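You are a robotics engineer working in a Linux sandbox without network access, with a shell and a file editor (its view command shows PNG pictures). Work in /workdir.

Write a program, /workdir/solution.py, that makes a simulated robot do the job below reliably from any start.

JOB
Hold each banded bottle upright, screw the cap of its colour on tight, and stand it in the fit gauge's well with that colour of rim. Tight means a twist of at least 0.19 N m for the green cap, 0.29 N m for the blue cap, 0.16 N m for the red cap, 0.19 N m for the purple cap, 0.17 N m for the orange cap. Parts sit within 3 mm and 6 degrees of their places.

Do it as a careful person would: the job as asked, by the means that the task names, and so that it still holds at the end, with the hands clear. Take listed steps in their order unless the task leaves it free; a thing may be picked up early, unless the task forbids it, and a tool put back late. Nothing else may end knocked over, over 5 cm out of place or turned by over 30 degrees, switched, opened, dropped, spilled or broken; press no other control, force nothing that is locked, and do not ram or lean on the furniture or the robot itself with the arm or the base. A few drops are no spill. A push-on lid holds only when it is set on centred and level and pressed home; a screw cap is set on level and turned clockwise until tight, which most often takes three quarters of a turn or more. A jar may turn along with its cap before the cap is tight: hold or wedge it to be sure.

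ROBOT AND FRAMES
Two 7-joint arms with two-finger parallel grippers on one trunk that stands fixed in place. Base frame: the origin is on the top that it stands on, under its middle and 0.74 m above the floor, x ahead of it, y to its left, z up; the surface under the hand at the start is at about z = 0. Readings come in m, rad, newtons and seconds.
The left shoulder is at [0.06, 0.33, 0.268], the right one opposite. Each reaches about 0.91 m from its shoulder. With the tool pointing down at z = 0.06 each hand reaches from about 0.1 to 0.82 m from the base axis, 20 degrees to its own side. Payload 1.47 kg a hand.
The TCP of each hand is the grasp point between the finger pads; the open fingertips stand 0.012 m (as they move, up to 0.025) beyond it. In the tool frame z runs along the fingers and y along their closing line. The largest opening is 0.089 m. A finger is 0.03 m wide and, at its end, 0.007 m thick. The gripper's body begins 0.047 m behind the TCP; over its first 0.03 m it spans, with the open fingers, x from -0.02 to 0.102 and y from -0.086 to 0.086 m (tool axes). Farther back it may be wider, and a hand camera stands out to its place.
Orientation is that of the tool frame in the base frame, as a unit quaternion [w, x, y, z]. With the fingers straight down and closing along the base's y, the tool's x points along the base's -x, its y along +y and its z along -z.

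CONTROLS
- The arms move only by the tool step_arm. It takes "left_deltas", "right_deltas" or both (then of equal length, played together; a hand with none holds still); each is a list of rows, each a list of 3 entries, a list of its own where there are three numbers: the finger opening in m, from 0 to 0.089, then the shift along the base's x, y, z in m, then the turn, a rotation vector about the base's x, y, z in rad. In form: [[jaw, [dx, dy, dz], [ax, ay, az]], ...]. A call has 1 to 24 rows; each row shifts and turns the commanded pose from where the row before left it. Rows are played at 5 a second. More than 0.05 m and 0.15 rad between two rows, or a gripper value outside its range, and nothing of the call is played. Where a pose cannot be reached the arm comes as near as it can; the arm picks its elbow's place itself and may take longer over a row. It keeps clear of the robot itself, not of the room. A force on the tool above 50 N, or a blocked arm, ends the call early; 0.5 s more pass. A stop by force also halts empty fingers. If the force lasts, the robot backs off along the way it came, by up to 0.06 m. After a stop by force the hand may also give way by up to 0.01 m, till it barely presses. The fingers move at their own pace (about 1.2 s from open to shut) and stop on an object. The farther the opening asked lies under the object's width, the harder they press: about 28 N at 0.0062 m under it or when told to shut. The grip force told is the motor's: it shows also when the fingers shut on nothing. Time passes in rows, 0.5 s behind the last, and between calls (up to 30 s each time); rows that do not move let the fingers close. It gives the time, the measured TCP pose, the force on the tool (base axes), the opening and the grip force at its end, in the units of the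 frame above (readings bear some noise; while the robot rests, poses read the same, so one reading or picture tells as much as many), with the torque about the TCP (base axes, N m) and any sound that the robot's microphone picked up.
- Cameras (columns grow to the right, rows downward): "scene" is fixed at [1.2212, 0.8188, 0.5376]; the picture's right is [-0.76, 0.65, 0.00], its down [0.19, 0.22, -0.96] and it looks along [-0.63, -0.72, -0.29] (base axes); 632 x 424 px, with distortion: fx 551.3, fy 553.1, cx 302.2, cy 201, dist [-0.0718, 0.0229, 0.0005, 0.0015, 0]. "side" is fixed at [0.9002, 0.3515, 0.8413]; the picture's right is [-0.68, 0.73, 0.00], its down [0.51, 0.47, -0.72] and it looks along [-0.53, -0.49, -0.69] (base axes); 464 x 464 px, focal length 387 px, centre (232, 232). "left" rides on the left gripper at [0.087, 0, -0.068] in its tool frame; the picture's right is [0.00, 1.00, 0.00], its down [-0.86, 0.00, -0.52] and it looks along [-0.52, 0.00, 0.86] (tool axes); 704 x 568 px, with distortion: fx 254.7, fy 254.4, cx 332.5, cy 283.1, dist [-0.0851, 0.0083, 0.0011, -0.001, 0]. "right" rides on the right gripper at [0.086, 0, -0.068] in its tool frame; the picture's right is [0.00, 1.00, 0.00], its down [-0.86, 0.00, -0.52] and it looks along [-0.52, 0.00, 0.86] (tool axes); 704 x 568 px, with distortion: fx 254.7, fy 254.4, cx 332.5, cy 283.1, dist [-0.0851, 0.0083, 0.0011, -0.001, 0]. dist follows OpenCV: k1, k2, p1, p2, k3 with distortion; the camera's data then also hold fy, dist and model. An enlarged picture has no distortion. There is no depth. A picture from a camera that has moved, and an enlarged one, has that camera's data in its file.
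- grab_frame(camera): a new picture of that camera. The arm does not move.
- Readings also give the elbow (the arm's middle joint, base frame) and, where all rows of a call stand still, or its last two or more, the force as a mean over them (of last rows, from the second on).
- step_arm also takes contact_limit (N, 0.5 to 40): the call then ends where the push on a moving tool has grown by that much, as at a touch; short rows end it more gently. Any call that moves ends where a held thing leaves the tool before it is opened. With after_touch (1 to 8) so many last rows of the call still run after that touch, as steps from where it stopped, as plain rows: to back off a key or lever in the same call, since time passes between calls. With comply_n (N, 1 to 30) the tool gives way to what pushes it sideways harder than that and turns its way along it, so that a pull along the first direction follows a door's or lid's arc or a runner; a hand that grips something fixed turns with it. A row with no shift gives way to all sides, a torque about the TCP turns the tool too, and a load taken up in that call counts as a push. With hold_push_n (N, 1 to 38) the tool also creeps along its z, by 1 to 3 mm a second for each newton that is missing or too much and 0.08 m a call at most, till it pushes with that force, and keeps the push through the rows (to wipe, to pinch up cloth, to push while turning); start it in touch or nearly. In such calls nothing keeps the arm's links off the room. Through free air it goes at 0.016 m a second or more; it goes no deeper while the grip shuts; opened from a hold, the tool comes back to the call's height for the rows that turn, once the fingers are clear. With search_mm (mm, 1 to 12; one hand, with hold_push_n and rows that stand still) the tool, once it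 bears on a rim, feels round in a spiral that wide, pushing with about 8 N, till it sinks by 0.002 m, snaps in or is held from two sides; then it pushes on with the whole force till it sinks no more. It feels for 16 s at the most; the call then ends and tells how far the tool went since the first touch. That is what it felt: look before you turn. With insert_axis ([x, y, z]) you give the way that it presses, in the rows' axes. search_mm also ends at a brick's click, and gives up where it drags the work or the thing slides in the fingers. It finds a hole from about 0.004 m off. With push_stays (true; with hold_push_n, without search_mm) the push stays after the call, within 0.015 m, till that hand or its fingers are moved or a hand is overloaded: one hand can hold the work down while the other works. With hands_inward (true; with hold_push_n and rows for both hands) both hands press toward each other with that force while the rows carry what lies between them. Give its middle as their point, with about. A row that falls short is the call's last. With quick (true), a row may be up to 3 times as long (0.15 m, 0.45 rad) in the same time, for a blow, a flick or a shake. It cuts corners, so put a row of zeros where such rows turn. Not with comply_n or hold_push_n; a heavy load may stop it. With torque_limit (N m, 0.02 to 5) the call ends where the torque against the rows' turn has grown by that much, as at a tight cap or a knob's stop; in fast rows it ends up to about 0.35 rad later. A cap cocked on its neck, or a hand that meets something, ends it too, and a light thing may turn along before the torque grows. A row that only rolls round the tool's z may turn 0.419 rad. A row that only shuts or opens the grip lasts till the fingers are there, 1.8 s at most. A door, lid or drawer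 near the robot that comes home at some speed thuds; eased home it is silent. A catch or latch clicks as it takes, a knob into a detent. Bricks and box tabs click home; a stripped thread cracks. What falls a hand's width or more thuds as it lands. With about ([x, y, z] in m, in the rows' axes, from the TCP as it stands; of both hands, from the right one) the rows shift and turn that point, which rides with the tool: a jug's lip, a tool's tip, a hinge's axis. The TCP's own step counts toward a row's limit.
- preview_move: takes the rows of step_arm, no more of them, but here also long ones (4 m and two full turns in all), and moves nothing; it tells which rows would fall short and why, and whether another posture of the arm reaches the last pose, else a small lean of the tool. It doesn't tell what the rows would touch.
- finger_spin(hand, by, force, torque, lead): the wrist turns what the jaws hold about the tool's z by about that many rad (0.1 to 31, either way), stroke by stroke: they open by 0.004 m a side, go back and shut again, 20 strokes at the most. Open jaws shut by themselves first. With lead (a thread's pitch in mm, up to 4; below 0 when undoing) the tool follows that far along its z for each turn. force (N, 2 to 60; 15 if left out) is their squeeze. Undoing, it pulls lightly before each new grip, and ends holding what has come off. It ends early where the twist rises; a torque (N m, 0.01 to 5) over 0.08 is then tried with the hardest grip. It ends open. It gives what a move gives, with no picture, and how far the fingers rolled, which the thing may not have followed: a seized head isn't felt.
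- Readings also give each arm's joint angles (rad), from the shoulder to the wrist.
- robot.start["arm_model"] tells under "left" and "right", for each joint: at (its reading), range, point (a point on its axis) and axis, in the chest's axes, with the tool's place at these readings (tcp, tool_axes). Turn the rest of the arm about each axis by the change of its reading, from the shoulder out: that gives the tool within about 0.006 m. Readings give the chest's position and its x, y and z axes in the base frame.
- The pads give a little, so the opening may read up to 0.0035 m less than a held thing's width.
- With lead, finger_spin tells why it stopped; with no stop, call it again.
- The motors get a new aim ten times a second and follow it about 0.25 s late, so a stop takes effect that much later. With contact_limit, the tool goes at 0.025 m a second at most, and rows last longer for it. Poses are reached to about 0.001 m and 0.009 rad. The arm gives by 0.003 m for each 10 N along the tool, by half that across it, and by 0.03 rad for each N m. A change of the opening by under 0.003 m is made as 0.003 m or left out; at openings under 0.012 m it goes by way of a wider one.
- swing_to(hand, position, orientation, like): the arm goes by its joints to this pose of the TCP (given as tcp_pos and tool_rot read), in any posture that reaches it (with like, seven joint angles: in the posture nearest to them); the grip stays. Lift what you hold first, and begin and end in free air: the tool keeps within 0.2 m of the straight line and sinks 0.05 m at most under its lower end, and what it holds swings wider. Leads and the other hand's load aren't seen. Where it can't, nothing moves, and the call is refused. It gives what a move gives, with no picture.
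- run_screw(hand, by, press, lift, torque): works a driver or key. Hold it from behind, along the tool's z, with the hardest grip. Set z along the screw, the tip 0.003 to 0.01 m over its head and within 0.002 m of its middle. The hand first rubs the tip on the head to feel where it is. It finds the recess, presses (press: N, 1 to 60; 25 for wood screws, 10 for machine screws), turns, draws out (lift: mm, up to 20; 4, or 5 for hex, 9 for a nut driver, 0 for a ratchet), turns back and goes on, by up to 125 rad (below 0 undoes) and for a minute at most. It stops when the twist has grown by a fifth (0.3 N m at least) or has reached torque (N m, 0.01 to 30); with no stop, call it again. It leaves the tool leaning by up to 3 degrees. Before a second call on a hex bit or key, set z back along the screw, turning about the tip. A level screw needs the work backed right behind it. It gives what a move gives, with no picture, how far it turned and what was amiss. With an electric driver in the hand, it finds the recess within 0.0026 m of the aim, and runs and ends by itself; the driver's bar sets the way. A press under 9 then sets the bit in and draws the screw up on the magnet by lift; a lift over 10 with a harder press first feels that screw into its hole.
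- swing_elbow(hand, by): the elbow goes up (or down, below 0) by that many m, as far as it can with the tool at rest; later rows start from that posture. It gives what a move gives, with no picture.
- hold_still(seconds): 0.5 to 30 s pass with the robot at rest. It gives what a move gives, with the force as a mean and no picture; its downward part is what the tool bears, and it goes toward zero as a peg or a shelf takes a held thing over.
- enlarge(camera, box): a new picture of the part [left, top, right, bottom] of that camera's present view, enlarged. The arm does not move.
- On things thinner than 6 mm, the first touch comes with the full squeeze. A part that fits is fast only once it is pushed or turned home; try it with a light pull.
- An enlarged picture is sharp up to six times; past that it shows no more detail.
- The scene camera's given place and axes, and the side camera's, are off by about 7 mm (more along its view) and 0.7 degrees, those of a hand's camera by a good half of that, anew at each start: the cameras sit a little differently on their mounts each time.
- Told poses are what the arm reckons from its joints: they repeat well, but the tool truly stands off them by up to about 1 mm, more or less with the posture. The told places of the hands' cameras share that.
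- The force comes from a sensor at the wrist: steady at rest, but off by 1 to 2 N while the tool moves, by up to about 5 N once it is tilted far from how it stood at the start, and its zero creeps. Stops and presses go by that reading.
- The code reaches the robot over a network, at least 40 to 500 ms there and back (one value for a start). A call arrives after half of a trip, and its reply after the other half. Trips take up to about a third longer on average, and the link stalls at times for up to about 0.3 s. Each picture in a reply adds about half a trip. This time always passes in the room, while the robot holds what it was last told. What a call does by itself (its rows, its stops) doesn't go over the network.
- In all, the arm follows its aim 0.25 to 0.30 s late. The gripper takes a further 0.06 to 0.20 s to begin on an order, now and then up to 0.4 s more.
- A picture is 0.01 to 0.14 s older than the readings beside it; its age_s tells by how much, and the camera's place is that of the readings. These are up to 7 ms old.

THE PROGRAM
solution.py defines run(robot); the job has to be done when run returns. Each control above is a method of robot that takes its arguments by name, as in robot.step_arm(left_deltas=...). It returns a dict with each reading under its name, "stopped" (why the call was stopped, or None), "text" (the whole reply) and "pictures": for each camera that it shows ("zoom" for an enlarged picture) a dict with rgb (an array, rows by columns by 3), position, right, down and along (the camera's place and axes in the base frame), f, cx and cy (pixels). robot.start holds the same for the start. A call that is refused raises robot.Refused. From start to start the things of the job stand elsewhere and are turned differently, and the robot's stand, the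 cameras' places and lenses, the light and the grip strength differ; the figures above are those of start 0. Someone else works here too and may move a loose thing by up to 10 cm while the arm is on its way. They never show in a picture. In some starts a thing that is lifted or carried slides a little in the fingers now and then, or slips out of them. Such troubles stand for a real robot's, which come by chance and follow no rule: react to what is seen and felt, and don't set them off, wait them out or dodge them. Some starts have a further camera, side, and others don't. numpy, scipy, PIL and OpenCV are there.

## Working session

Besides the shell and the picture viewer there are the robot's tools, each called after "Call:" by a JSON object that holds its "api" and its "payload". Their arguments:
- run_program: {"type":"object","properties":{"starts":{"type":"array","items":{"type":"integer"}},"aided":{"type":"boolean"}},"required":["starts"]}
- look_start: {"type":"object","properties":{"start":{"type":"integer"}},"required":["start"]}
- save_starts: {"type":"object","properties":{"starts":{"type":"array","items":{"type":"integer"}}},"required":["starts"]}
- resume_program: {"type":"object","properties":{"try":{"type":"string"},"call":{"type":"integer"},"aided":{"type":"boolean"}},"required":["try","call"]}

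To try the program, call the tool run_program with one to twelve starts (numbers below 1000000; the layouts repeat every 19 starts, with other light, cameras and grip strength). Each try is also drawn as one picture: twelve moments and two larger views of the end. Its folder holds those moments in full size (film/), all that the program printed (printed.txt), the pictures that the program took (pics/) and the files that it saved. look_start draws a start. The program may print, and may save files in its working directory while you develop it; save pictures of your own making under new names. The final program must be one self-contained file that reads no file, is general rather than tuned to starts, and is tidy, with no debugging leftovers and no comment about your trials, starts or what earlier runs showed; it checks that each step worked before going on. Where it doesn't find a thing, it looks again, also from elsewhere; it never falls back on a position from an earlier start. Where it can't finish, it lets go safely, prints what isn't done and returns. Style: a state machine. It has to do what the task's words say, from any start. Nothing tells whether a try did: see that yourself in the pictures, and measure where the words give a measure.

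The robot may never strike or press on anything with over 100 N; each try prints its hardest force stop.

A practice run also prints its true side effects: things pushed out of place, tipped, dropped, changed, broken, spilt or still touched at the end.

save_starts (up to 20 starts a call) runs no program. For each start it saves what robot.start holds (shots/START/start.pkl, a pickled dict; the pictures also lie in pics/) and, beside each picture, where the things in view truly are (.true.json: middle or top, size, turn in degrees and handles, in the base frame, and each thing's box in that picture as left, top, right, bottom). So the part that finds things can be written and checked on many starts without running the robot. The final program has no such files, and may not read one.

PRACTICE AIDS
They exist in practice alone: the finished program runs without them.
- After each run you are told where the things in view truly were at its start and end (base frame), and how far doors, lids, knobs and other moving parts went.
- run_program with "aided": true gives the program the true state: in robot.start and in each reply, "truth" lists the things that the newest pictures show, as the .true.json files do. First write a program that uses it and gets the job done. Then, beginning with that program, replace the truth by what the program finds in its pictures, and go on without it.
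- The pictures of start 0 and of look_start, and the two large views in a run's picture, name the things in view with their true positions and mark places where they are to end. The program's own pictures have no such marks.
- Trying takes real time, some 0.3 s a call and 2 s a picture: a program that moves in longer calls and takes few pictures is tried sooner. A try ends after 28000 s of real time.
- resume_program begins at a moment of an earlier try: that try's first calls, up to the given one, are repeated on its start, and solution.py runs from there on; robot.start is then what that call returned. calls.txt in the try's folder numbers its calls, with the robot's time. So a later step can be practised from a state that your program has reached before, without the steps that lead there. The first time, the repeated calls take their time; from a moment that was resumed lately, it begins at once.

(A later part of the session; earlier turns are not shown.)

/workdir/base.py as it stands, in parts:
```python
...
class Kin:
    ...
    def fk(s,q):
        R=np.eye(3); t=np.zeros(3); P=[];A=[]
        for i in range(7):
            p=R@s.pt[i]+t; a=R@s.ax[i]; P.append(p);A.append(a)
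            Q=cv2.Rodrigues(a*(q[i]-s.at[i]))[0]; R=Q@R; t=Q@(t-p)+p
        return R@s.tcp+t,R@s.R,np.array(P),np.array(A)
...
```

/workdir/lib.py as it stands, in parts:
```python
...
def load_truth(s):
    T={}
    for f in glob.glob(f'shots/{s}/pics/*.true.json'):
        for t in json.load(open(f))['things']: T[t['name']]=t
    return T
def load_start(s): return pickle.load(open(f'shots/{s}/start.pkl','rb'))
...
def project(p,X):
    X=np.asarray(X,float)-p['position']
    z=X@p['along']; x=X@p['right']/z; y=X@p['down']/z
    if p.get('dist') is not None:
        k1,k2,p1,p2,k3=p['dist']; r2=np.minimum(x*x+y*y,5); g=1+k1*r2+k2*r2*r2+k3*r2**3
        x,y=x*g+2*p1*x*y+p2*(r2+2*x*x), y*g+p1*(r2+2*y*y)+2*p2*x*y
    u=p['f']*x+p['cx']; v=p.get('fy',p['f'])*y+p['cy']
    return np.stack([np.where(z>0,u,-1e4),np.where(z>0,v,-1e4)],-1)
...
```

```bash
cd /workdir && cat lib.py && cat e2.py && cat t8.py && cat t6.py
```

```text
import json,pickle,glob,numpy as np,cv2
def load_truth(s):
    T={}
    for f in glob.glob(f'shots/{s}/pics/*.true.json'):
        for t in json.load(open(f))['things']: T[t['name']]=t
    return T
def load_start(s): return pickle.load(open(f'shots/{s}/start.pkl','rb'))
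def load_pic(path):
    p=json.load(open(path[:-4]+'.json')); p={k:(np.array(v) if isinstance(v,list) else v) for k,v in p.items()}
    p['rgb']=cv2.imread(path)[:,:,::-1].copy(); return p
def project(p,X):
    X=np.asarray(X,float)-p['position']
    z=X@p['along']; x=X@p['right']/z; y=X@p['down']/z
    if p.get('dist') is not None:
        k1,k2,p1,p2,k3=p['dist']; r2=np.minimum(x*x+y*y,5); g=1+k1*r2+k2*r2*r2+k3*r2**3
        x,y=x*g+2*p1*x*y+p2*(r2+2*x*x), y*g+p1*(r2+2*y*y)+2*p2*x*y
    u=p['f']*x+p['cx']; v=p.get('fy',p['f'])*y+p['cy']
    return np.stack([np.where(z>0,u,-1e4),np.where(z>0,v,-1e4)],-1)
def ortho(p,z,x0,x1,y0,y1,res):
    xs=np.arange(x1,x0,-res); ys=np.arange(y1,y0,-res)
    X=np.stack(np.broadcast_arrays(xs[:,None],ys[None,:],z),-1)
    uv=project(p,X).astype(np.float32)
    return cv2.remap(p['rgb'],uv[...,0],uv[...,1],cv2.INTER_LINEAR)
WELL=dict(green=(-.086,-.037),blue=(0,-.037),red=(.086,-.037),purple=(-.043,.037),orange=(.043,.037))
def az(p): return np.arctan2(p[1]+.33,p[0]-.06)
def run(robot):
    b=Bot(robot); S=robot.start['pictures']['scene']; T=b.truth
    c='green'; bt=T[c+' banded bottle']; Hh=bt['size'][2]; D=bt['size'][0]
    H=np.array([0.40,0.02,0.08]); ly=-np.pi/2
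    RL=toolR(ly,np.pi/2-0.1)
    gl=H+[0,0,0.03]-RL[:,2]*0.005
    b.swing('left',gl-RL[:,2]*0.08+[0,0,0.1],RL,[-0.3,0.3,0,1,1.5,1.5,0]); b.show('left')
    b.move('left',gl-RL[:,2]*0.08,RL); b.show('left')
    top=np.array([*bt['centre'][:2],bt['foot_top_z'][1]]); R=toolR(az(top))
    b.swing('right',top+[0,0,0.13],R,[0,0,0,1.2,0,1.2,0]); b.show('right')
    b.grip('right',0.06); b.pic('right')
    b.move('right',top+[0,0,0.005],R,v=0.02); b.show('right')
    b.grip('right',0.0); b.show('right','closed'); b.pic('right')
    b.move('right',top+[0,0,0.14],R); b.show('right','lift'); b.pic('scene'); print(T[c+' banded bottle'])
    R=toolR(az(H))
    b.move('right',H+[0,0,Hh+0.05],R); b.show('right')
    b.move('right',H+[0,0,Hh+0.005],R); b.show('right')
    b.move('left',gl,RL,v=0.02); b.show('left'); b.pic('left'); print(T[c+' banded bottle'])
    b.grip('left',0.0); b.show('left'); b.show('right')
    b.grip('right',0.06); b.move('right',H+[0,0,Hh+0.08],R); b.pic('left'); b.pic('right'); print(T[c+' banded bottle'])
    cp=np.array(T[c+' cap']['centre']); R=toolR(az(cp))
    b.move('right',cp+[0,0,0.25],R); b.show('right'); b.move('right',cp+[0,0,0.1],R); b.pic('right')
    b.move('right',cp+[0,0,0.017],R,v=0.02); b.show('right')
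    b.grip('right',0.0); b.show('right','closed'); b.pic('right'); b.move('right',cp+[0,0,0.25],R); b.show('right');b.pic('scene'); print(T[c+' cap'])
    R=toolR(az(H)); R=rv([0,0,2.6])@R
    b.move('right',H+[0,0,Hh+0.07],toolR(az(H))); b.move('right',R=R); b.show('right')
    b.pic('left'); bt=T[c+' banded bottle']; cap=T[c+' cap']; print(bt,cap)
    d=np.array(bt['centre'])-cap['centre']; d[2]=bt['foot_top_z'][1]-cap['foot_top_z'][0]+0.004
    b.move('right',b.pos('right')+d,R,v=0.02); b.show('right'); b.pic('left'); print(T[c+' cap'])
    b.move('right',b.pos('right')+[0,0,-0.02],v=0.002,contact_limit=4); b.show('right','touch'); b.show('left'); b.pic('left'); print(T[c+' cap'],T[c+' banded bottle'])
    b.zoom('scene',S,H+[0,0,Hh],0.25)
    for k in range(12):
        r=b.rows('right',[[0,[0,0,0],[0,0,-0.1]]]*4,hold_push_n=5,torque_limit=0.25); b.show('right',f'turn{k}'); b.pic('left'); print(T[c+' cap'],T[c+' banded bottle']['yaw'])
        if r['stopped']: break
    b.zoom('scene',S,H+[0,0,Hh],0.25)
exec(open('base.py').read())
from lib import *
exec(open('t6.py').read().split("for P in")[0].split("K=Kin(st,'left')")[1])
WELL=dict(green=(-.086,-.037),blue=(0,-.037),red=(.086,-.037),purple=(-.043,.037),orange=(.043,.037))
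K=Kin(load_start(0),'right')
for s in range(19):
    g=load_truth(s)['fit gauge']; y=np.radians(g['yaw']); Rz=np.array([[np.cos(y),-np.sin(y)],[np.sin(y),np.cos(y)]]); o=[]
    for c in WELL:
        p=g['centre'][:2]+Rz@WELL[c]; d=p-[.06,-.33]; a=np.arctan2(d[1],d[0])
        q,e=ikf(K,np.r_[p,.2],toolR(a),[a,0,0,1.5,0,1.2,0],2); el=K.fk(q)[2][3]; o.append(((el[0]+el[1])/2**.5,np.hypot(*d),c))
    print(s,np.round(min(o)[:2],3),min(o)[2],round(max(x[1] for x in o),3),end=' | ')
def balls(K,q,sg):
    p,R,P,A=K.fk(q); B=[]
    def seg(a,b,r,n): 
        for t in np.linspace(0,1,n): B.append([*(a+(b-a)*t),r])
    S,E,W,F=P[1],P[3],P[5],P[6]; up=A[2]*sg; a2=A[1]; a4=A[3]*sg; a6=A[5]*sg
    seg(S-[0,0,.25],S,.048,6)
    seg(S,S+a2*.065,.052,2); seg(S+a2*.065,S+a2*.055+up*.1,.05,3); seg(S+up*.14,S+up*.21,.047,2)
    seg(S+up*.21,E,.05,2); seg(E,E+a4*.055,.048,2)
    fore=-A[4]*sg if (W-E)@A[4]*sg<0 else A[4]*sg
    knee=W-fore*.26
    seg(E+a4*.055,knee+a4*.02,.046,3); seg(knee,W,.043,6)
    seg(W,F+R[:,2]*-0.097,.045,2); seg(F-R[:,2]*.097,F,.042,3)
    return np.array(B)
ims=[]
for s,cam in((4,'scene'),(14,'scene'),(102,'scene')):
    d=load_start(s); p=d['pictures'][cam]; im=(255*(p['rgb'][:,:,::-1]/255.)**.7).astype(np.uint8).copy()
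    for h,sg in(('left',-1),('right',1)):
        for b in balls(Kin(d,h),np.array(d[h+'_joint angles']),sg):
            uv=project(p,b[:3]); cv2.circle(im,tuple(uv.round().astype(int)),int(b[3]*p['f']/((b[:3]-p['position'])@p['along'])),(0,0,255) if sg>0 else (255,0,0),1)
    for b in [(0,0,.02,.05),(0,0,.08,.05),(0,0,.2,.02),(-.04,0,.3,.02),(-.08,0,.5,.02)]:
        b=np.array(b); uv=project(p,b[:3]); cv2.circle(im,tuple(uv.round().astype(int)),int(b[3]*p['f']/((b[:3]-p['position'])@p['along'])),(0,255,0),1)
    ims.append(im)
cv2.imwrite('v/a.png',np.hstack(ims))
B=balls(K,np.array([-2.24,0.78,2.33,2.13,-0.55,1.61,0.35]),1); print(((B[:,0]+B[:,1])/2**.5-B[:,3]).min())
exec(open('base.py').read())
from lib import *
st=load_start(0); K=Kin(st,'left')
def ikf(K,pos,R,q0,fix):
    q=np.array(q0,float); free=[i for i in range(7) if i!=fix]
    for k in range(80):
        p,Rc,P,A=K.fk(q); e=np.r_[pos-p,0.3*logR(R@Rc.T)]
        if np.linalg.norm(e)<1e-4: break
        J=np.vstack([np.cross(A,p-P).T,0.3*A.T])[:,free]
        dq=J.T@np.linalg.solve(J@J.T+1e-4*np.eye(6),e); dq*=min(1,0.3/np.abs(dq).max())
        q[free]+=dq; q=np.clip(q,K.rng[:,0]+.03,K.rng[:,1]-.03)
    return q,np.linalg.norm(e)
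for P in [(0.31,0.10),(0.38,0.03),(0.46,-0.05),(0.55,-0.13)]:
  for hd in (-100,-120,-135,-155):
    R=toolR(np.radians(hd),np.radians(87)); out=[]
    for j1 in (0,-0.7,-1.2):
        q,e=ikf(K,np.array([*P,0.062]),R,[j1,0.6,-j1*1.2,2.2,1,1.8,-2.6],0)
        out.append(f'{q.round(1)} {K.fk(q)[2][3].round(2)}' if e<1e-3 else 'x')
    print(P,hd,*out)
K=Kin(st,'right')
for r,z,t in [(0.2,0.15,0),(0.2,0.3,0),(0.22,0.37,0),(0.28,0.37,0),(0.6,0.37,0),(0.65,0.15,0),(.85,.15,.85),(.85,.33,.95),(.45,.15,.9),(.42,.03,0),(.3,.03,0)]:
    q,e=ikf(K,np.array([.06+r,-.33,z]),toolR(0,t),[0,0,0,1.5,0,1.2,0],2); print(r,z,t,q.round(2),round(e,3),K.fk(q)[2][3].round(2))
```

View /workdir/start0/pics/000_scene.png

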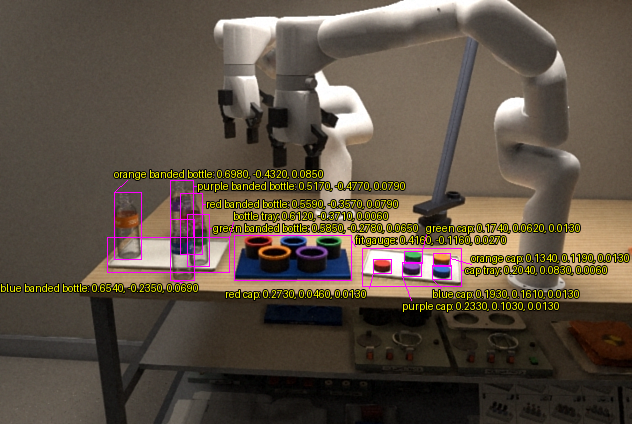

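```bash
cd /workdir && cat topmap.py survey.py mont.py; python3 topmap.py; ls v; python3 -c "
from lib import *
for k,t in load_truth(0).items(): print(t)
"
```

```text
import json,pickle,glob,sys,numpy as np,cv2
COL=dict(green=(0,170,0),blue=(255,80,0),red=(0,0,230),purple=(200,0,160),orange=(0,150,255))
def load(s):
    T={}
    for f in glob.glob(f'shots/{s}/pics/*.true.json'):
        for t in json.load(open(f))['things']: T[t['name']]=t
    return T
def draw(T,s):
    S=400
    im=np.full((480,470,3),255,np.uint8)
    P=lambda p:(int((0.42-p[1])*S),int((1.02-p[0])*S))
    for y in(-.33,.33): cv2.circle(im,P((0.06,y)),int(.06*S),(150,150,150),-1)
    for r in (0.6,0.7,0.8): cv2.circle(im,P((0.06,-.33)),int(r*S),(220,220,220),1)
    for r in (0.6,0.7,0.8): cv2.circle(im,P((0.06,.33)),int(r*S),(250,220,220),1)
    cv2.circle(im,P((0,0)),3,(0,0,0),-1)
    for n,t in T.items():
        c=np.array(t['centre'][:2])
        if n.split()[0] in COL: cv2.circle(im,P(c),int(t['size'][0]/2*S),COL[n.split()[0]],-1)
        else:
            a=np.radians(t['yaw']);u=np.array([np.cos(a),np.sin(a)])*t['size'][0]/2;v=np.array([-np.sin(a),np.cos(a)])*t['size'][1]/2
            cv2.polylines(im,[np.array([P(c+u+v),P(c+u-v),P(c-u-v),P(c-u+v)])],True,(0,0,0),1)
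    cv2.putText(im,str(s),(5,20),0,.7,(0,0,0),2)
    cv2.rectangle(im,(0,0),(469,479),(0,0,0))
    return im
if __name__=='__main__':
    ims=[draw(load(s),s) for s in range(19)]+[np.zeros((480,470,3),np.uint8)]
    cv2.imwrite('v/top.png',np.vstack([np.hstack(ims[i*5:i*5+5]) for i in range(4)]))
import json,pickle,glob,sys,numpy as np
for s in range(19):
    d=pickle.load(open(f'shots/{s}/start.pkl','rb'))
    T={}
    for f in glob.glob(f'shots/{s}/pics/*.true.json'):
        for t in json.load(open(f))['things']: T[t['name']]=t
    print('==',s,list(d['pictures']),d['left_tcp_pos'],d['right_tcp_pos'],d['left_tool_rot'],d['right_tool_rot'],d['chest position'],d['chest axes'][0], d['arm_model']['left']['point'][0], d['pictures']['scene']['position'])
    for n,t in sorted(T.items(), key=lambda x:x[0].split()[-1]):
        print('   ',n,t['centre'],t['size'],t['yaw'],t['foot_top_z'])
import cv2,sys,numpy as np
def mont(files,out,cols,scale=1.0):
    ims=[cv2.imread(f) for f in files]
    h=max(i.shape[0] for i in ims); w=max(i.shape[1] for i in ims)
    rows=(len(ims)+cols-1)//cols
    M=np.zeros((rows*h,cols*w,3),np.uint8)
    for k,i in enumerate(ims):
        M[k//cols*h:k//cols*h+i.shape[0],k%cols*w:k%cols*w+i.shape[1]]=i
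    if scale!=1: M=cv2.resize(M,None,fx=scale,fy=scale,interpolation=cv2.INTER_AREA if scale<1 else cv2.INTER_CUBIC)
    cv2.imwrite(out,M)
if __name__=='__main__':
    mont(sys.argv[4:],sys.argv[1],int(sys.argv[2]),float(sys.argv[3]))
a.png
scenes.png
top.png
{'name': 'fit gauge', 'centre': [0.416, -0.116, 0.027], 'size': [0.27, 0.164, 0.054], 'yaw': -41.0, 'tilt': 0, 'foot_top_z': [0.0, 0.054], 'box': [101, -46, 341, 237]}
{'name': 'green banded bottle', 'centre': [0.585, -0.278, 0.065], 'size': [0.047, 0.047, 0.122], 'yaw': 135.0, 'tilt': 0, 'foot_top_z': [0.004, 0.126], 'box': [62, 227, 152, 293]}
{'name': 'blue banded bottle', 'centre': [0.654, -0.235, 0.069], 'size': [0.05, 0.05, 0.138], 'yaw': -125.0, 'tilt': 0, 'foot_top_z': [0.0, 0.138], 'box': [110, 265, 191, 344]}
{'name': 'red banded bottle', 'centre': [0.559, -0.357, 0.079], 'size': [0.053, 0.053, 0.15], 'yaw': -41.0, 'tilt': 0, 'foot_top_z': [0.004, 0.154], 'box': [-27, 209, 104, 286]}
{'name': 'purple banded bottle', 'centre': [0.517, -0.477, 0.079], 'size': [0.056, 0.056, 0.158], 'yaw': 174.0, 'tilt': 0, 'foot_top_z': [0.0, 0.158], 'box': [-58, 184, 35, 249]}
{'name': 'orange banded bottle', 'centre': [0.698, -0.432, 0.085], 'size': [0.058, 0.058, 0.162], 'yaw': -32.0, 'tilt': 0, 'foot_top_z': [0.004, 0.166], 'box': [-12, 286, 103, 378]}
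{'name': 'green cap', 'centre': [0.174, 0.062, 0.013], 'size': [0.042, 0.042, 0.018], 'yaw': 35.0, 'tilt': 0, 'foot_top_z': [0.004, 0.022]}
{'name': 'blue cap', 'centre': [0.193, 0.161, 0.013], 'size': [0.042, 0.042, 0.018], 'yaw': 35.0, 'tilt': 0, 'foot_top_z': [0.004, 0.022]}
{'name': 'red cap', 'centre': [0.273, 0.046, 0.013], 'size': [0.042, 0.042, 0.018], 'yaw': 35.0, 'tilt': 0, 'foot_top_z': [0.004, 0.022], 'box': [332, -46, 377, -14]}
{'name': 'purple cap', 'centre': [0.233, 0.103, 0.013], 'size': [0.042, 0.042, 0.018], 'yaw': 35.0, 'tilt': 0, 'foot_top_z': [0.004, 0.022]}
{'name': 'orange cap', 'centre': [0.134, 0.119, 0.013], 'size': [0.042, 0.042, 0.018], 'yaw': 35.0, 'tilt': 0, 'foot_top_z': [0.004, 0.022]}
{'name': 'bottle tray', 'centre': [0.612, -0.371, 0.006], 'size': [0.27, 0.19, 0.011], 'yaw': 135.0, 'tilt': 0, 'foot_top_z': [0.0, 0.011], 'box': [25, 145, 181, 332]}
{'name': 'cap tray', 'centre': [0.204, 0.083, 0.006], 'size': [0.23, 0.16, 0.011], 'yaw': 125.0, 'tilt': 0, 'foot_top_z': [0.0, 0.011], 'box': [292, -45, 444, 31]}
```

View /workdir/v/top.png

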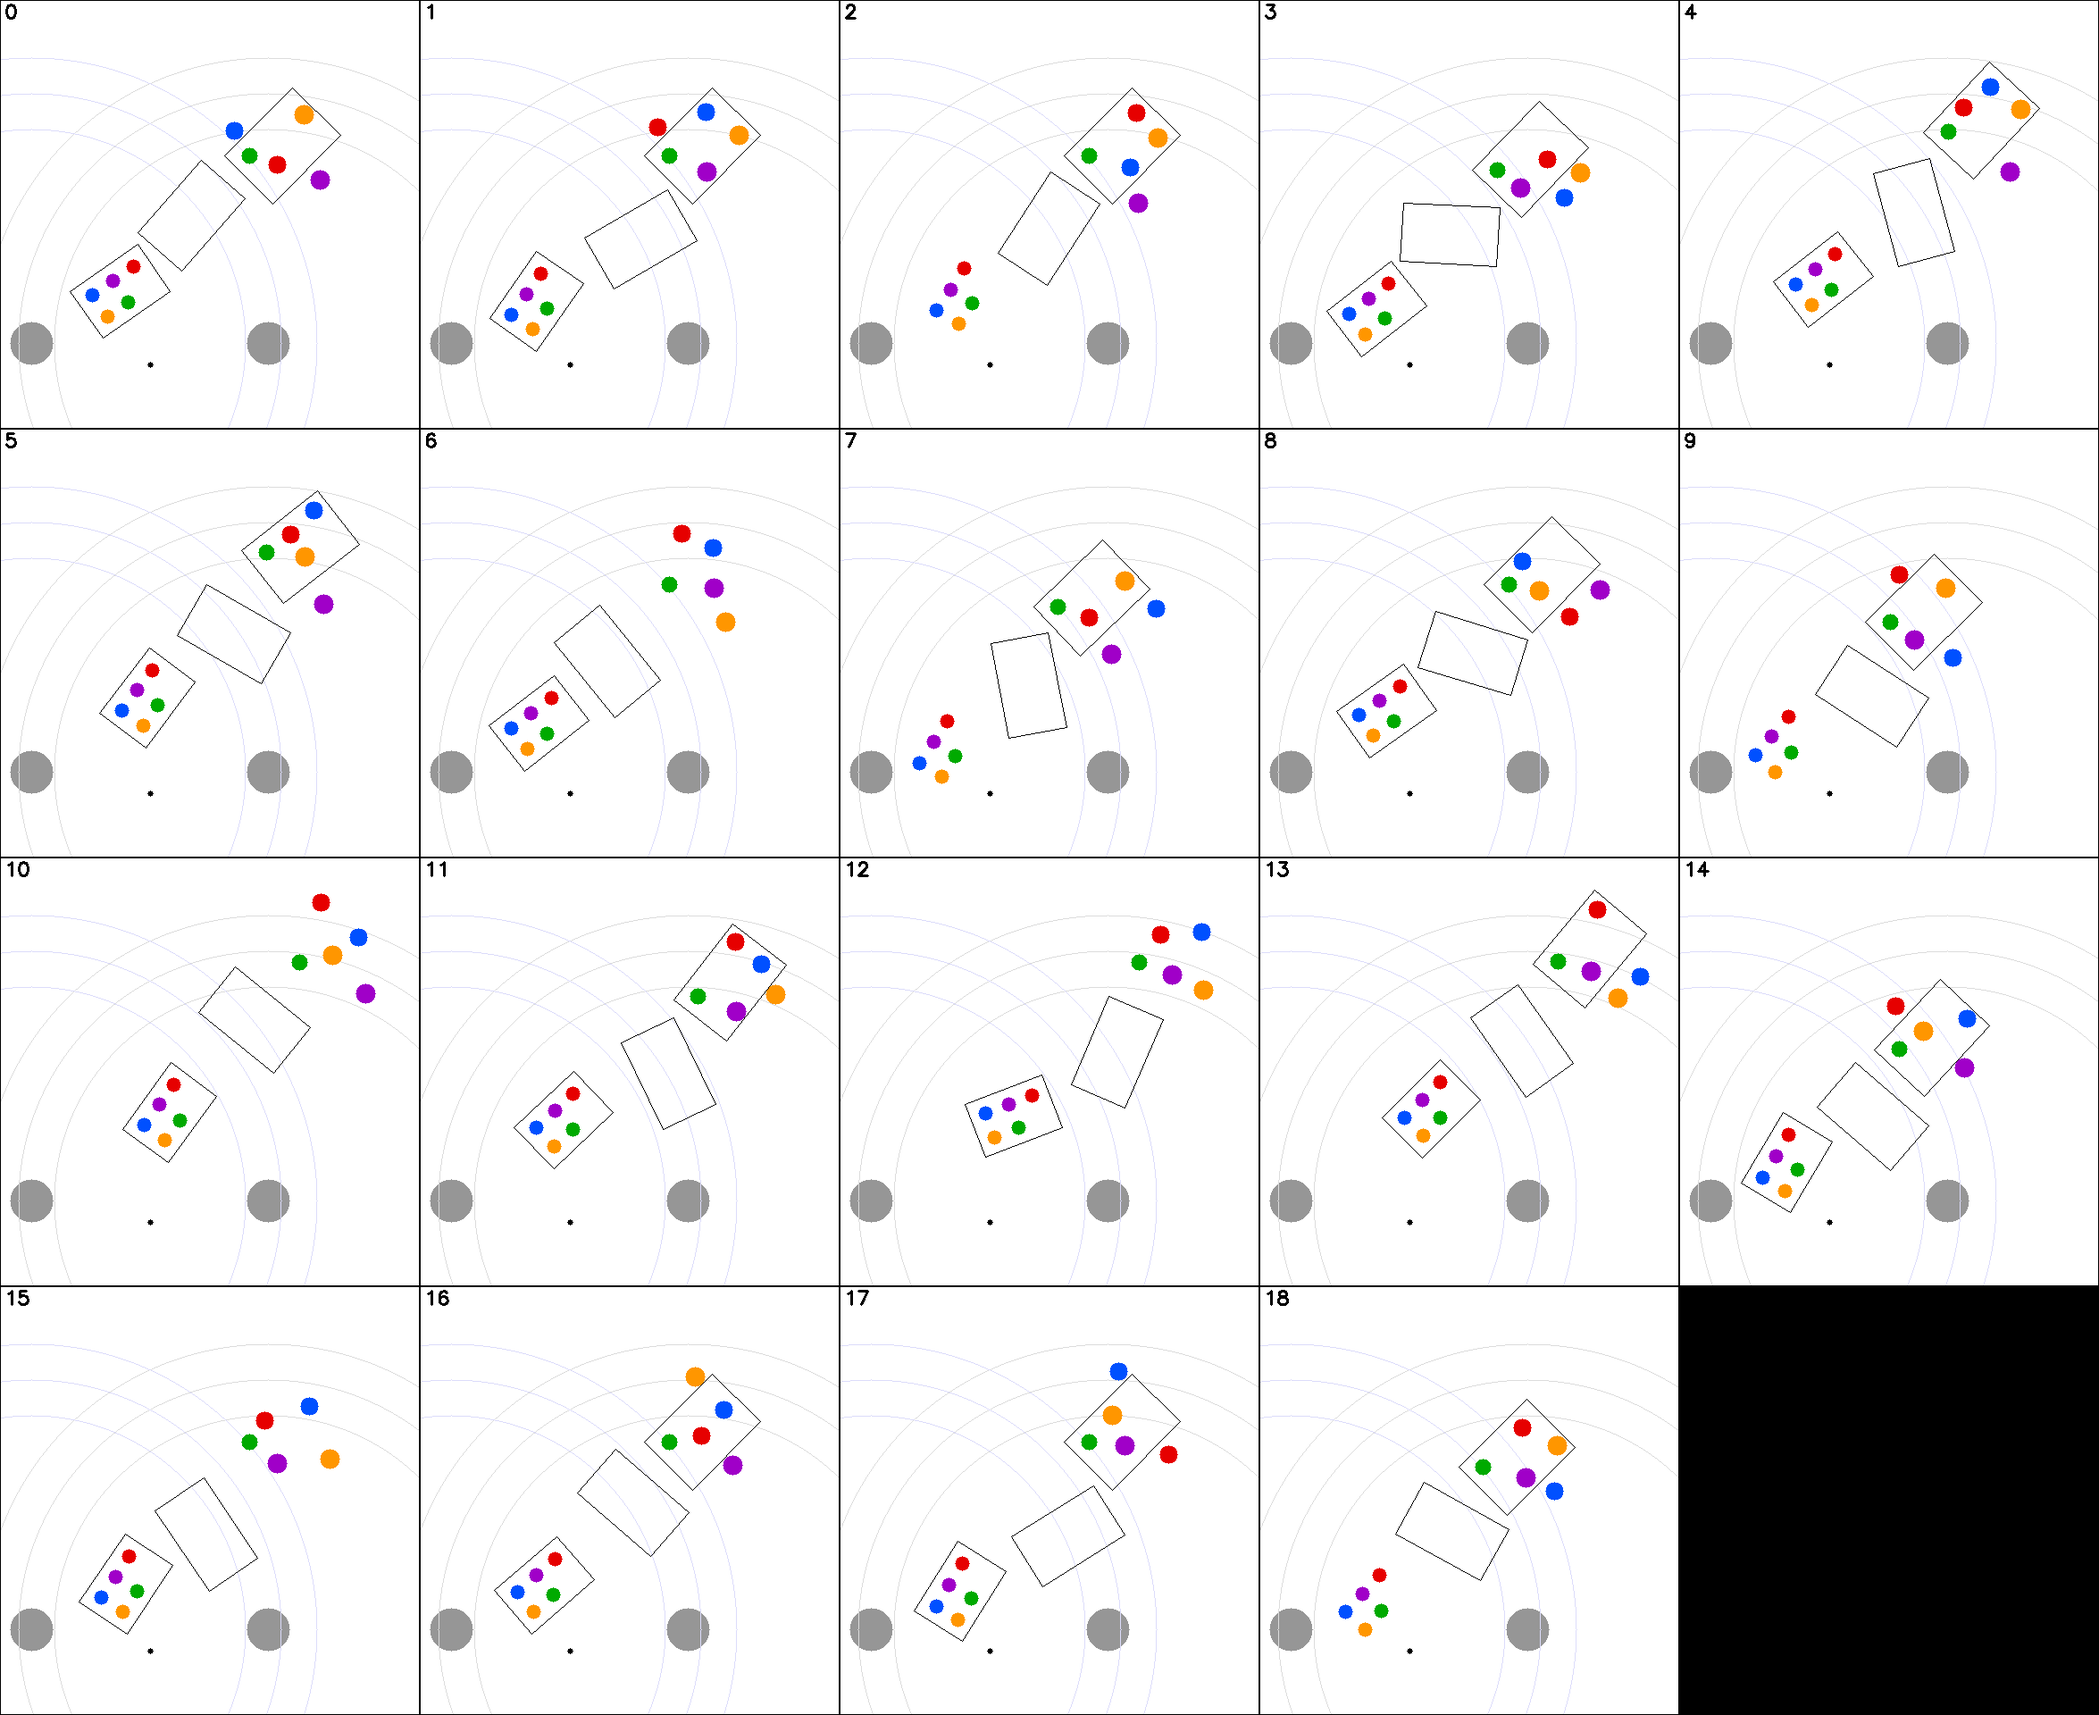

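```bash
cd /workdir && ls runs/005_start1/pics | head -60; cat runs/005_start1/printed.txt | cut -c1-260 | tail -50
```

```text
074_left.json
074_left.png
087_left.json
087_left.png
089_left.json
089_left.png
091_left.json
091_left.png
093_left.json
093_left.png
095_left.json
095_left.png
098_left.json
098_left.png
100_left.json
100_left.png
102_left.json
102_left.png
104_left.json
104_left.png
106_left.json
106_left.png
109_left.json
109_left.png
111_left.json
111_left.png
113_left.json
113_left.png
115_left.json
115_left.png
117_left.json
117_left.png
120_left.json
120_left.png
122_left.json
122_left.png
124_left.json
124_left.png
126_left.json
126_left.png
128_left.json
128_left.png
131_left.json
131_left.png
133_left.json
133_left.png
135_left.json
135_left.png
137_left.json
137_left.png
139_left.json
139_left.png
141_left.json
141_left.png
144_left.json
144_left.png
146_left.json
146_left.png
148_left.json
148_left.png
[70.6]  r p [0.4    0.018  0.2147] z [-0.     0.003 -1.   ] F [-0.1, 0.2, -0.1] T [-0.04, -0.01, -0.01] gap 0.0504 0.0 q [ 0.51  0.07  0.29  2.   -0.02  1.07  2.21]  
[73.7]  r p [0.3992 0.0186 0.2111] z [ 0.004  0.003 -1.   ] F [-0.2, 0.1, 0.0] T [-0.03, -0.03, 0.0] gap 0.0504 0.1 q [ 0.34  0.08  0.47  2.01 -0.04  1.06 -2.57]  
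{'name': 'green cap', 'centre': [0.4, 0.019, 0.198], 'size': [0.042, 0.042, 0.018], 'yaw': -102.0, 'tilt': 0, 'foot_top_z': [0.189, 0.207]}
[75.8]  r p [0.3996 0.0185 0.2113] z [ 0.003  0.004 -1.   ] F [-0.1, 0.8, 0.5] T [-0.07, 0.0, -0.01] gap 0.0416 23.4 q [ 0.34  0.08  0.47  2.01 -0.04  1.06 -2.57]  
[77.7] turn0 r p [0.3994 0.0185 0.2106] z [ 0.004  0.004 -1.   ] F [0.4, -0.1, 4.1] T [-0.01, 0.11, 0.03] gap 0.0416 23.3 q [ 0.35  0.08  0.46  2.01 -0.04  1.05 -2.18]  
[79.2] turn1 r p [0.3998 0.0188 0.2104] z [ 0.001  0.004 -1.   ] F [-0.5, 0.5, 3.2] T [-0.06, 0.03, 0.04] gap 0.0416 23.7 q [ 0.37  0.08  0.44  2.01 -0.04  1.06 -1.78]  
[80.7] turn2 r p [0.3995 0.0186 0.2102] z [ 0.002  0.004 -1.   ] F [-0.1, 0.5, 3.7] T [-0.05, 0.02, 0.03] gap 0.0416 23.4 q [ 0.38  0.08  0.43  2.01 -0.04  1.06 -1.37]  
[82.2] turn3 r p [0.3999 0.0192 0.2096] z [ 0.001  0.004 -1.   ] F [-0.6, 0.4, 4.5] T [-0.03, 0.07, 0.03] gap 0.0416 23.4 q [ 0.4   0.08  0.41  2.01 -0.03  1.06 -0.98]  
[83.7] turn4 r p [0.3997 0.0188 0.2099] z [-0.001  0.002 -1.   ] F [0.1, 1.3, 3.5] T [0.02, -0.05, 0.02] gap 0.0416 23.7 q [ 0.41  0.08  0.4   2.   -0.03  1.06 -0.58]  
[85.3] turn5 r p [0.3997 0.019  0.2094] z [-0.001  0.002 -1.   ] F [0.3, 0.9, 4.5] T [0.09, 0.04, 0.04] gap 0.0416 23.3 q [ 0.43  0.08  0.38  2.01 -0.03  1.06 -0.18]  
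[86.8] turn6 r p [0.3999 0.0188 0.2091] z [-0.002  0.006 -1.   ] F [0.1, 0.4, 0.8] T [-0.01, -0.05, -0.09] gap 0.0416 23.0 q [ 0.43  0.08  0.37  2.01 -0.03  1.06  0.03] stopped in row 3 (right hand): the torque grew by the amount asked; the commanded pose is n
0 43.7 0.2089 [-0.01, -0.02, 0.11] [0.04, -0.07, 0.07] 0.6 107.0 175.0 []
1 41.2 0.2089 [-0.07, -0.01, 0.13] [0.07, -0.06, -0.01] 0.4 104.0 175.0 []
2 39.0 0.2088 [-0.05, -0.04, 0.14] [0.06, -0.06, -0.01] 0.1 102.0 174.0 []
3 36.8 0.2088 [-0.02, -0.05, 0.19] [0.03, -0.06, -0.03] 0.3 100.0 174.0 []
4 34.6 0.2088 [-0.03, -0.04, 0.2] [0.05, -0.06, -0.09] 0.4 98.0 174.0 []
5 32.0 0.2088 [0.0, -0.02, 0.25] [0.02, -0.06, -0.07] 0.0 95.0 174.0 []
6 30.1 0.2088 [-0.03, -0.01, 0.27] [0.0, -0.06, -0.1] 0.2 93.0 174.0 []
7 27.8 0.2088 [-0.04, -0.05, 0.3] [0.01, -0.05, -0.14] -0.1 91.0 174.0 []
8 25.7 0.2087 [-0.05, 0.01, 0.33] [0.01, -0.06, -0.16] 0.2 89.0 174.0 []
9 23.2 0.2087 [0.0, -0.02, 0.34] [-0.03, -0.06, -0.17] -0.1 86.0 174.0 []
10 21.0 0.2087 [-0.04, -0.01, 0.34] [0.02, -0.06, -0.17] 0.0 84.0 174.0 []
11 18.9 0.2087 [-0.04, 0.03, 0.43] [-0.02, -0.05, -0.35] 0.1 82.0 174.0 []
12 16.6 0.2087 [-0.06, 0.03, 0.4] [0.02, -0.06, -0.29] -0.1 79.0 171.0 []
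13 14.0 0.2087 [0.15, 0.01, 0.35] [-0.02, -0.06, -0.23] 0.1 77.0 169.0 []
14 11.7 0.209 [0.06, 0.08, 0.34] [0.0, -0.08, -0.23] 0.1 75.0 167.0 []
15 9.9 0.2086 [0.07, 0.02, 0.47] [0.07, 0.0, -0.33] 0.2 73.0 165.0 []
16 7.9 0.2089 [0.06, 0.01, 0.62] [0.12, 0.03, -0.44] -0.2 71.0 163.0 []
17 5.3 0.2089 [0.01, -0.03, 0.53] [0.16, 0.06, -0.39] -0.1 70.0 162.0 []
18 3.0 0.2086 [0.01, -0.03, 0.51] [0.24, 0.03, -0.41] 0.1 70.0 162.0 []
19 1.1 0.2089 [-0.01, 0.0, 0.67] [0.16, 0.02, -0.61] 0.2 70.0 162.0 []
20 -1.6 0.2086 [0.04, 0.01, 0.64] [0.17, 0.03, -0.53] 0.1 70.0 162.0 []
21 -3.9 0.2086 [-0.02, -0.01, 0.55] [0.18, 0.02, -0.43] -0.1 70.0 162.0 []
22 -6.0 0.2087 [0.01, -0.08, 0.56] [0.2, 0.03, -0.47] 0.2 70.0 162.0 []
23 -8.3 0.2086 [-0.07, -0.05, 0.68] [0.18, -0.02, -0.59] 0.3 70.0 162.0 []
24 -10.2 0.2086 [0.02, -0.07, 0.76] [0.18, 0.01, -0.66] 0.0 69.0 161.0 []
25 -12.4 0.2087 [0.0, -0.07, 0.81] [0.14, 0.01, -0.75] 0.1 67.0 159.0 []
26 -15.1 0.2085 [0.05, 0.01, 0.66] [0.16, -0.04, -0.56] 0.2 65.0 157.0 []
27 -17.2 0.2084 [0.1, -0.01, 0.61] [0.15, 0.02, -0.52] 0.1 63.0 155.0 []
28 -19.7 0.2083 [-0.05, -0.01, 0.59] [0.12, 0.01, -0.52] 0.0 60.0 152.0 []
29 -22.1 0.2085 [0.03, -0.02, 0.52] [0.13, 0.0, -0.47] 0.2 58.0 150.0 []
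```

```bash
cd /workdir && cat > t9.py <<'E'
exec(open('base.py').read())
from lib import *
def hand_balls(g):
    tip=np.interp(g,[0,.04,.05,.089],[.025,.023,.022,.012]); B=[]
    for s in(-1,1):
        for x in(-.008,.008): B+=[(x,s*(g/2+.005),tip-.006,.007),(x*.8,s*(g/2+.007),tip-.022,.009)]
        B+=[(0,s*(g/2+.014),tip-.044,.016),(0,s*(.036+g*.36),tip-.074,.02),(0,s*.028,-.075,.027),(0,s*.016,-.11,.038),(-.04,s*.014,-.102,.022)]
    B+=[(0,0,-.075,.028),(0,0,-.15,.044),(.092,0,-.081,.023),(.062,0,-.115,.022)]
    return np.array(B)
def balls(K,q,sg,g=.089):
    p,R,P,A=K.fk(q); A=A*sg; B=[]
    def seg(a,b,r,n): 
        for t in np.linspace(0,1,n): B.append([*(a+(b-a)*t),r])
    S,E,W,F=P[1],P[3],P[5],P[6]; up=A[2]; a2=A[1]; a4=A[3]; a6=A[5]; fore=A[4]
    seg(S-[0,0,.25],S,.05,6)
    seg(S+a2*.065,S+a2*.055+up*.1,.052,3); seg(S+up*.14+a2*.02,S+up*.21,.047,2)
    seg(S+up*.25,E,.05,2); seg(E+a4*.055,E+a4*.055,.048,1)
    knee=W-fore*.26
    seg(E+a4*.055,knee+a4*.02,.046,3); seg(knee,W,.043,6)
    seg(W+a6*.03,F+R[:,2]*-0.097,.045,2); seg(F-R[:,2]*.097,F,.042,3)
    H=hand_balls(g); H[:,:3]=H[:,:3]@R.T+p
    return np.vstack([B,H])
if __name__=='__main__':
  ims=[]
  for s,cam in((4,'scene'),(14,'scene'),(102,'side'),(7,'side')):
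    d=load_start(s); p=d['pictures'][cam]; im=(255*(p['rgb'][:,:,::-1]/255.)**.7).astype(np.uint8).copy(); im=cv2.resize(im,None,fx=1.6,fy=1.6)
    for h,sg in(('left',-1),('right',1)):
        K=Kin(d,h); q=np.array(d[h+'_joint angles'])
        if s==4: print(h,(K.fk(np.zeros(7))[3]).round(2),K.fk(np.zeros(7))[2].round(3))
        for b in balls(K,q,sg):
            uv=project(p,b[:3])*1.6; cv2.circle(im,tuple(uv.round().astype(int)),int(1.6*b[3]*p['f']/((b[:3]-p['position'])@p['along'])),(0,0,255) if sg>0 else (255,0,0),1)
    M=np.zeros((560,1000,3),np.uint8); im=im[:560,:1000]; M[:im.shape[0],:im.shape[1]]=im; ims.append(M)
  cv2.imwrite('v/a.png',np.vstack([np.hstack(ims[:2]),np.hstack(ims[2:])]))
E
python3 t9.py
```

```text
left [[ 0.  0. -1.]
 [-0.  1.  0.]
 [-0.  0. -1.]
 [ 0.  1.  0.]
 [-0. -0. -1.]
 [-0.  1.  0.]
 [ 0.  0. -1.]] [[ 0.06   0.33   0.268]
 [ 0.06   0.33   0.268]
 [ 0.06   0.33   0.561]
 [ 0.113  0.33   0.561]
 [ 0.035  0.33   0.903]
 [ 0.035  0.33   0.903]
 [-0.041  0.33   1.   ]]
right [[ 0.  0.  1.]
 [ 0.  1.  0.]
 [-0.  0.  1.]
 [ 0.  1.  0.]
 [ 0. -0.  1.]
 [ 0.  1.  0.]
 [-0. -0.  1.]] [[ 0.06  -0.33   0.268]
 [ 0.06  -0.33   0.268]
 [ 0.06  -0.33   0.561]
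 [ 0.113 -0.33   0.561]
 [ 0.035 -0.33   0.903]
 [ 0.035 -0.33   0.903]
 [-0.041 -0.33   1.   ]]
```

View /workdir/v/a.png

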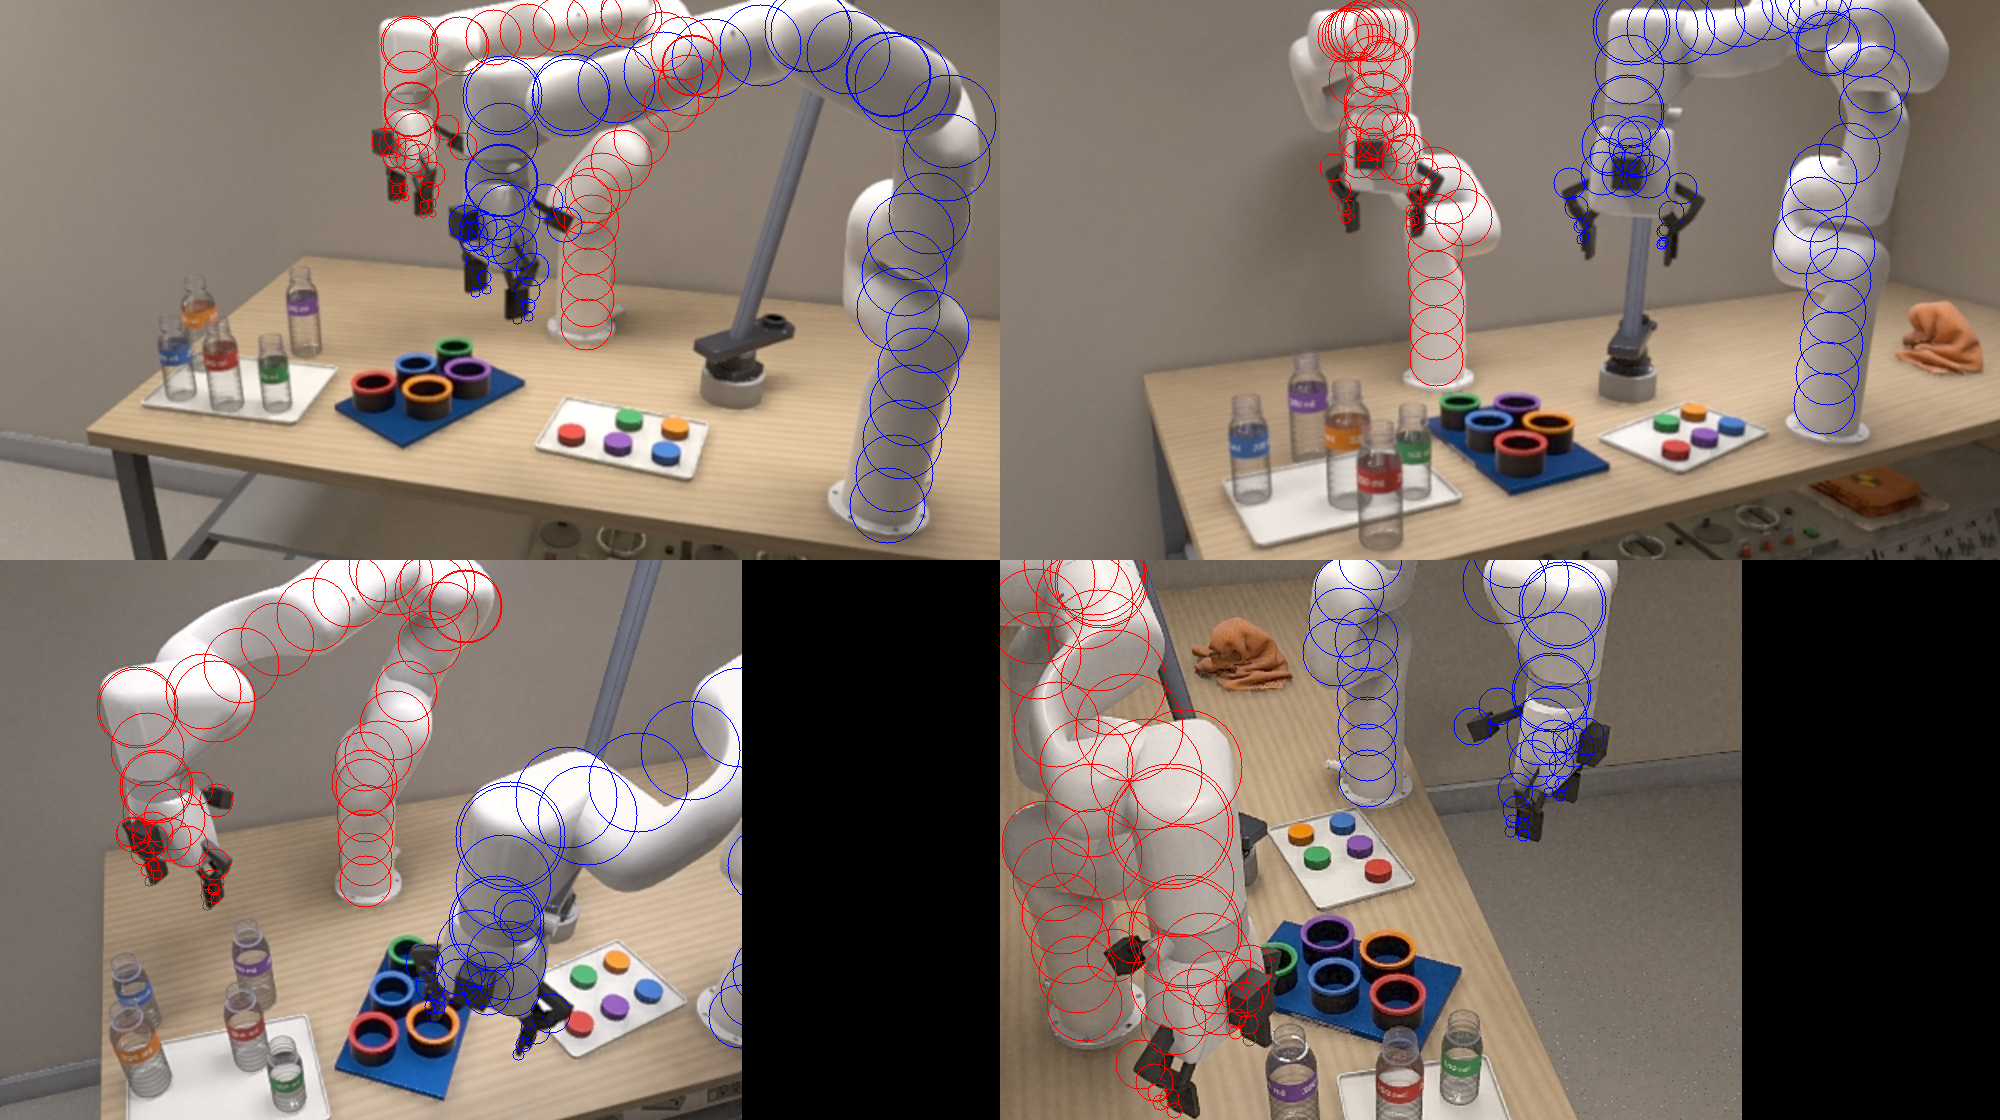

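```bash
cd /workdir && python3 - <<'E'
s=open('t9.py').read()
a=s.index("    seg(S+up*.25,E"); b=s.index("    H=hand_balls(g)")
s=s[:a]+'''    seg(S+up*.25,E,.05,2); seg(E-a4*.065,W-fore*.27-a4*.04,.05,3)
    seg(W-fore*.22,W-fore*.17,.047,2); seg(W-fore*.12+a6*.045,W+a6*.06,.045,3)
    seg(W,F+R[:,2]*-0.097,.045,2); seg(F-R[:,2]*.097,F,.042,3)
'''+s[b:]
open('t9.py','w').write(s)
E
python3 t9.py >/dev/null
```

```text
(no output)
```

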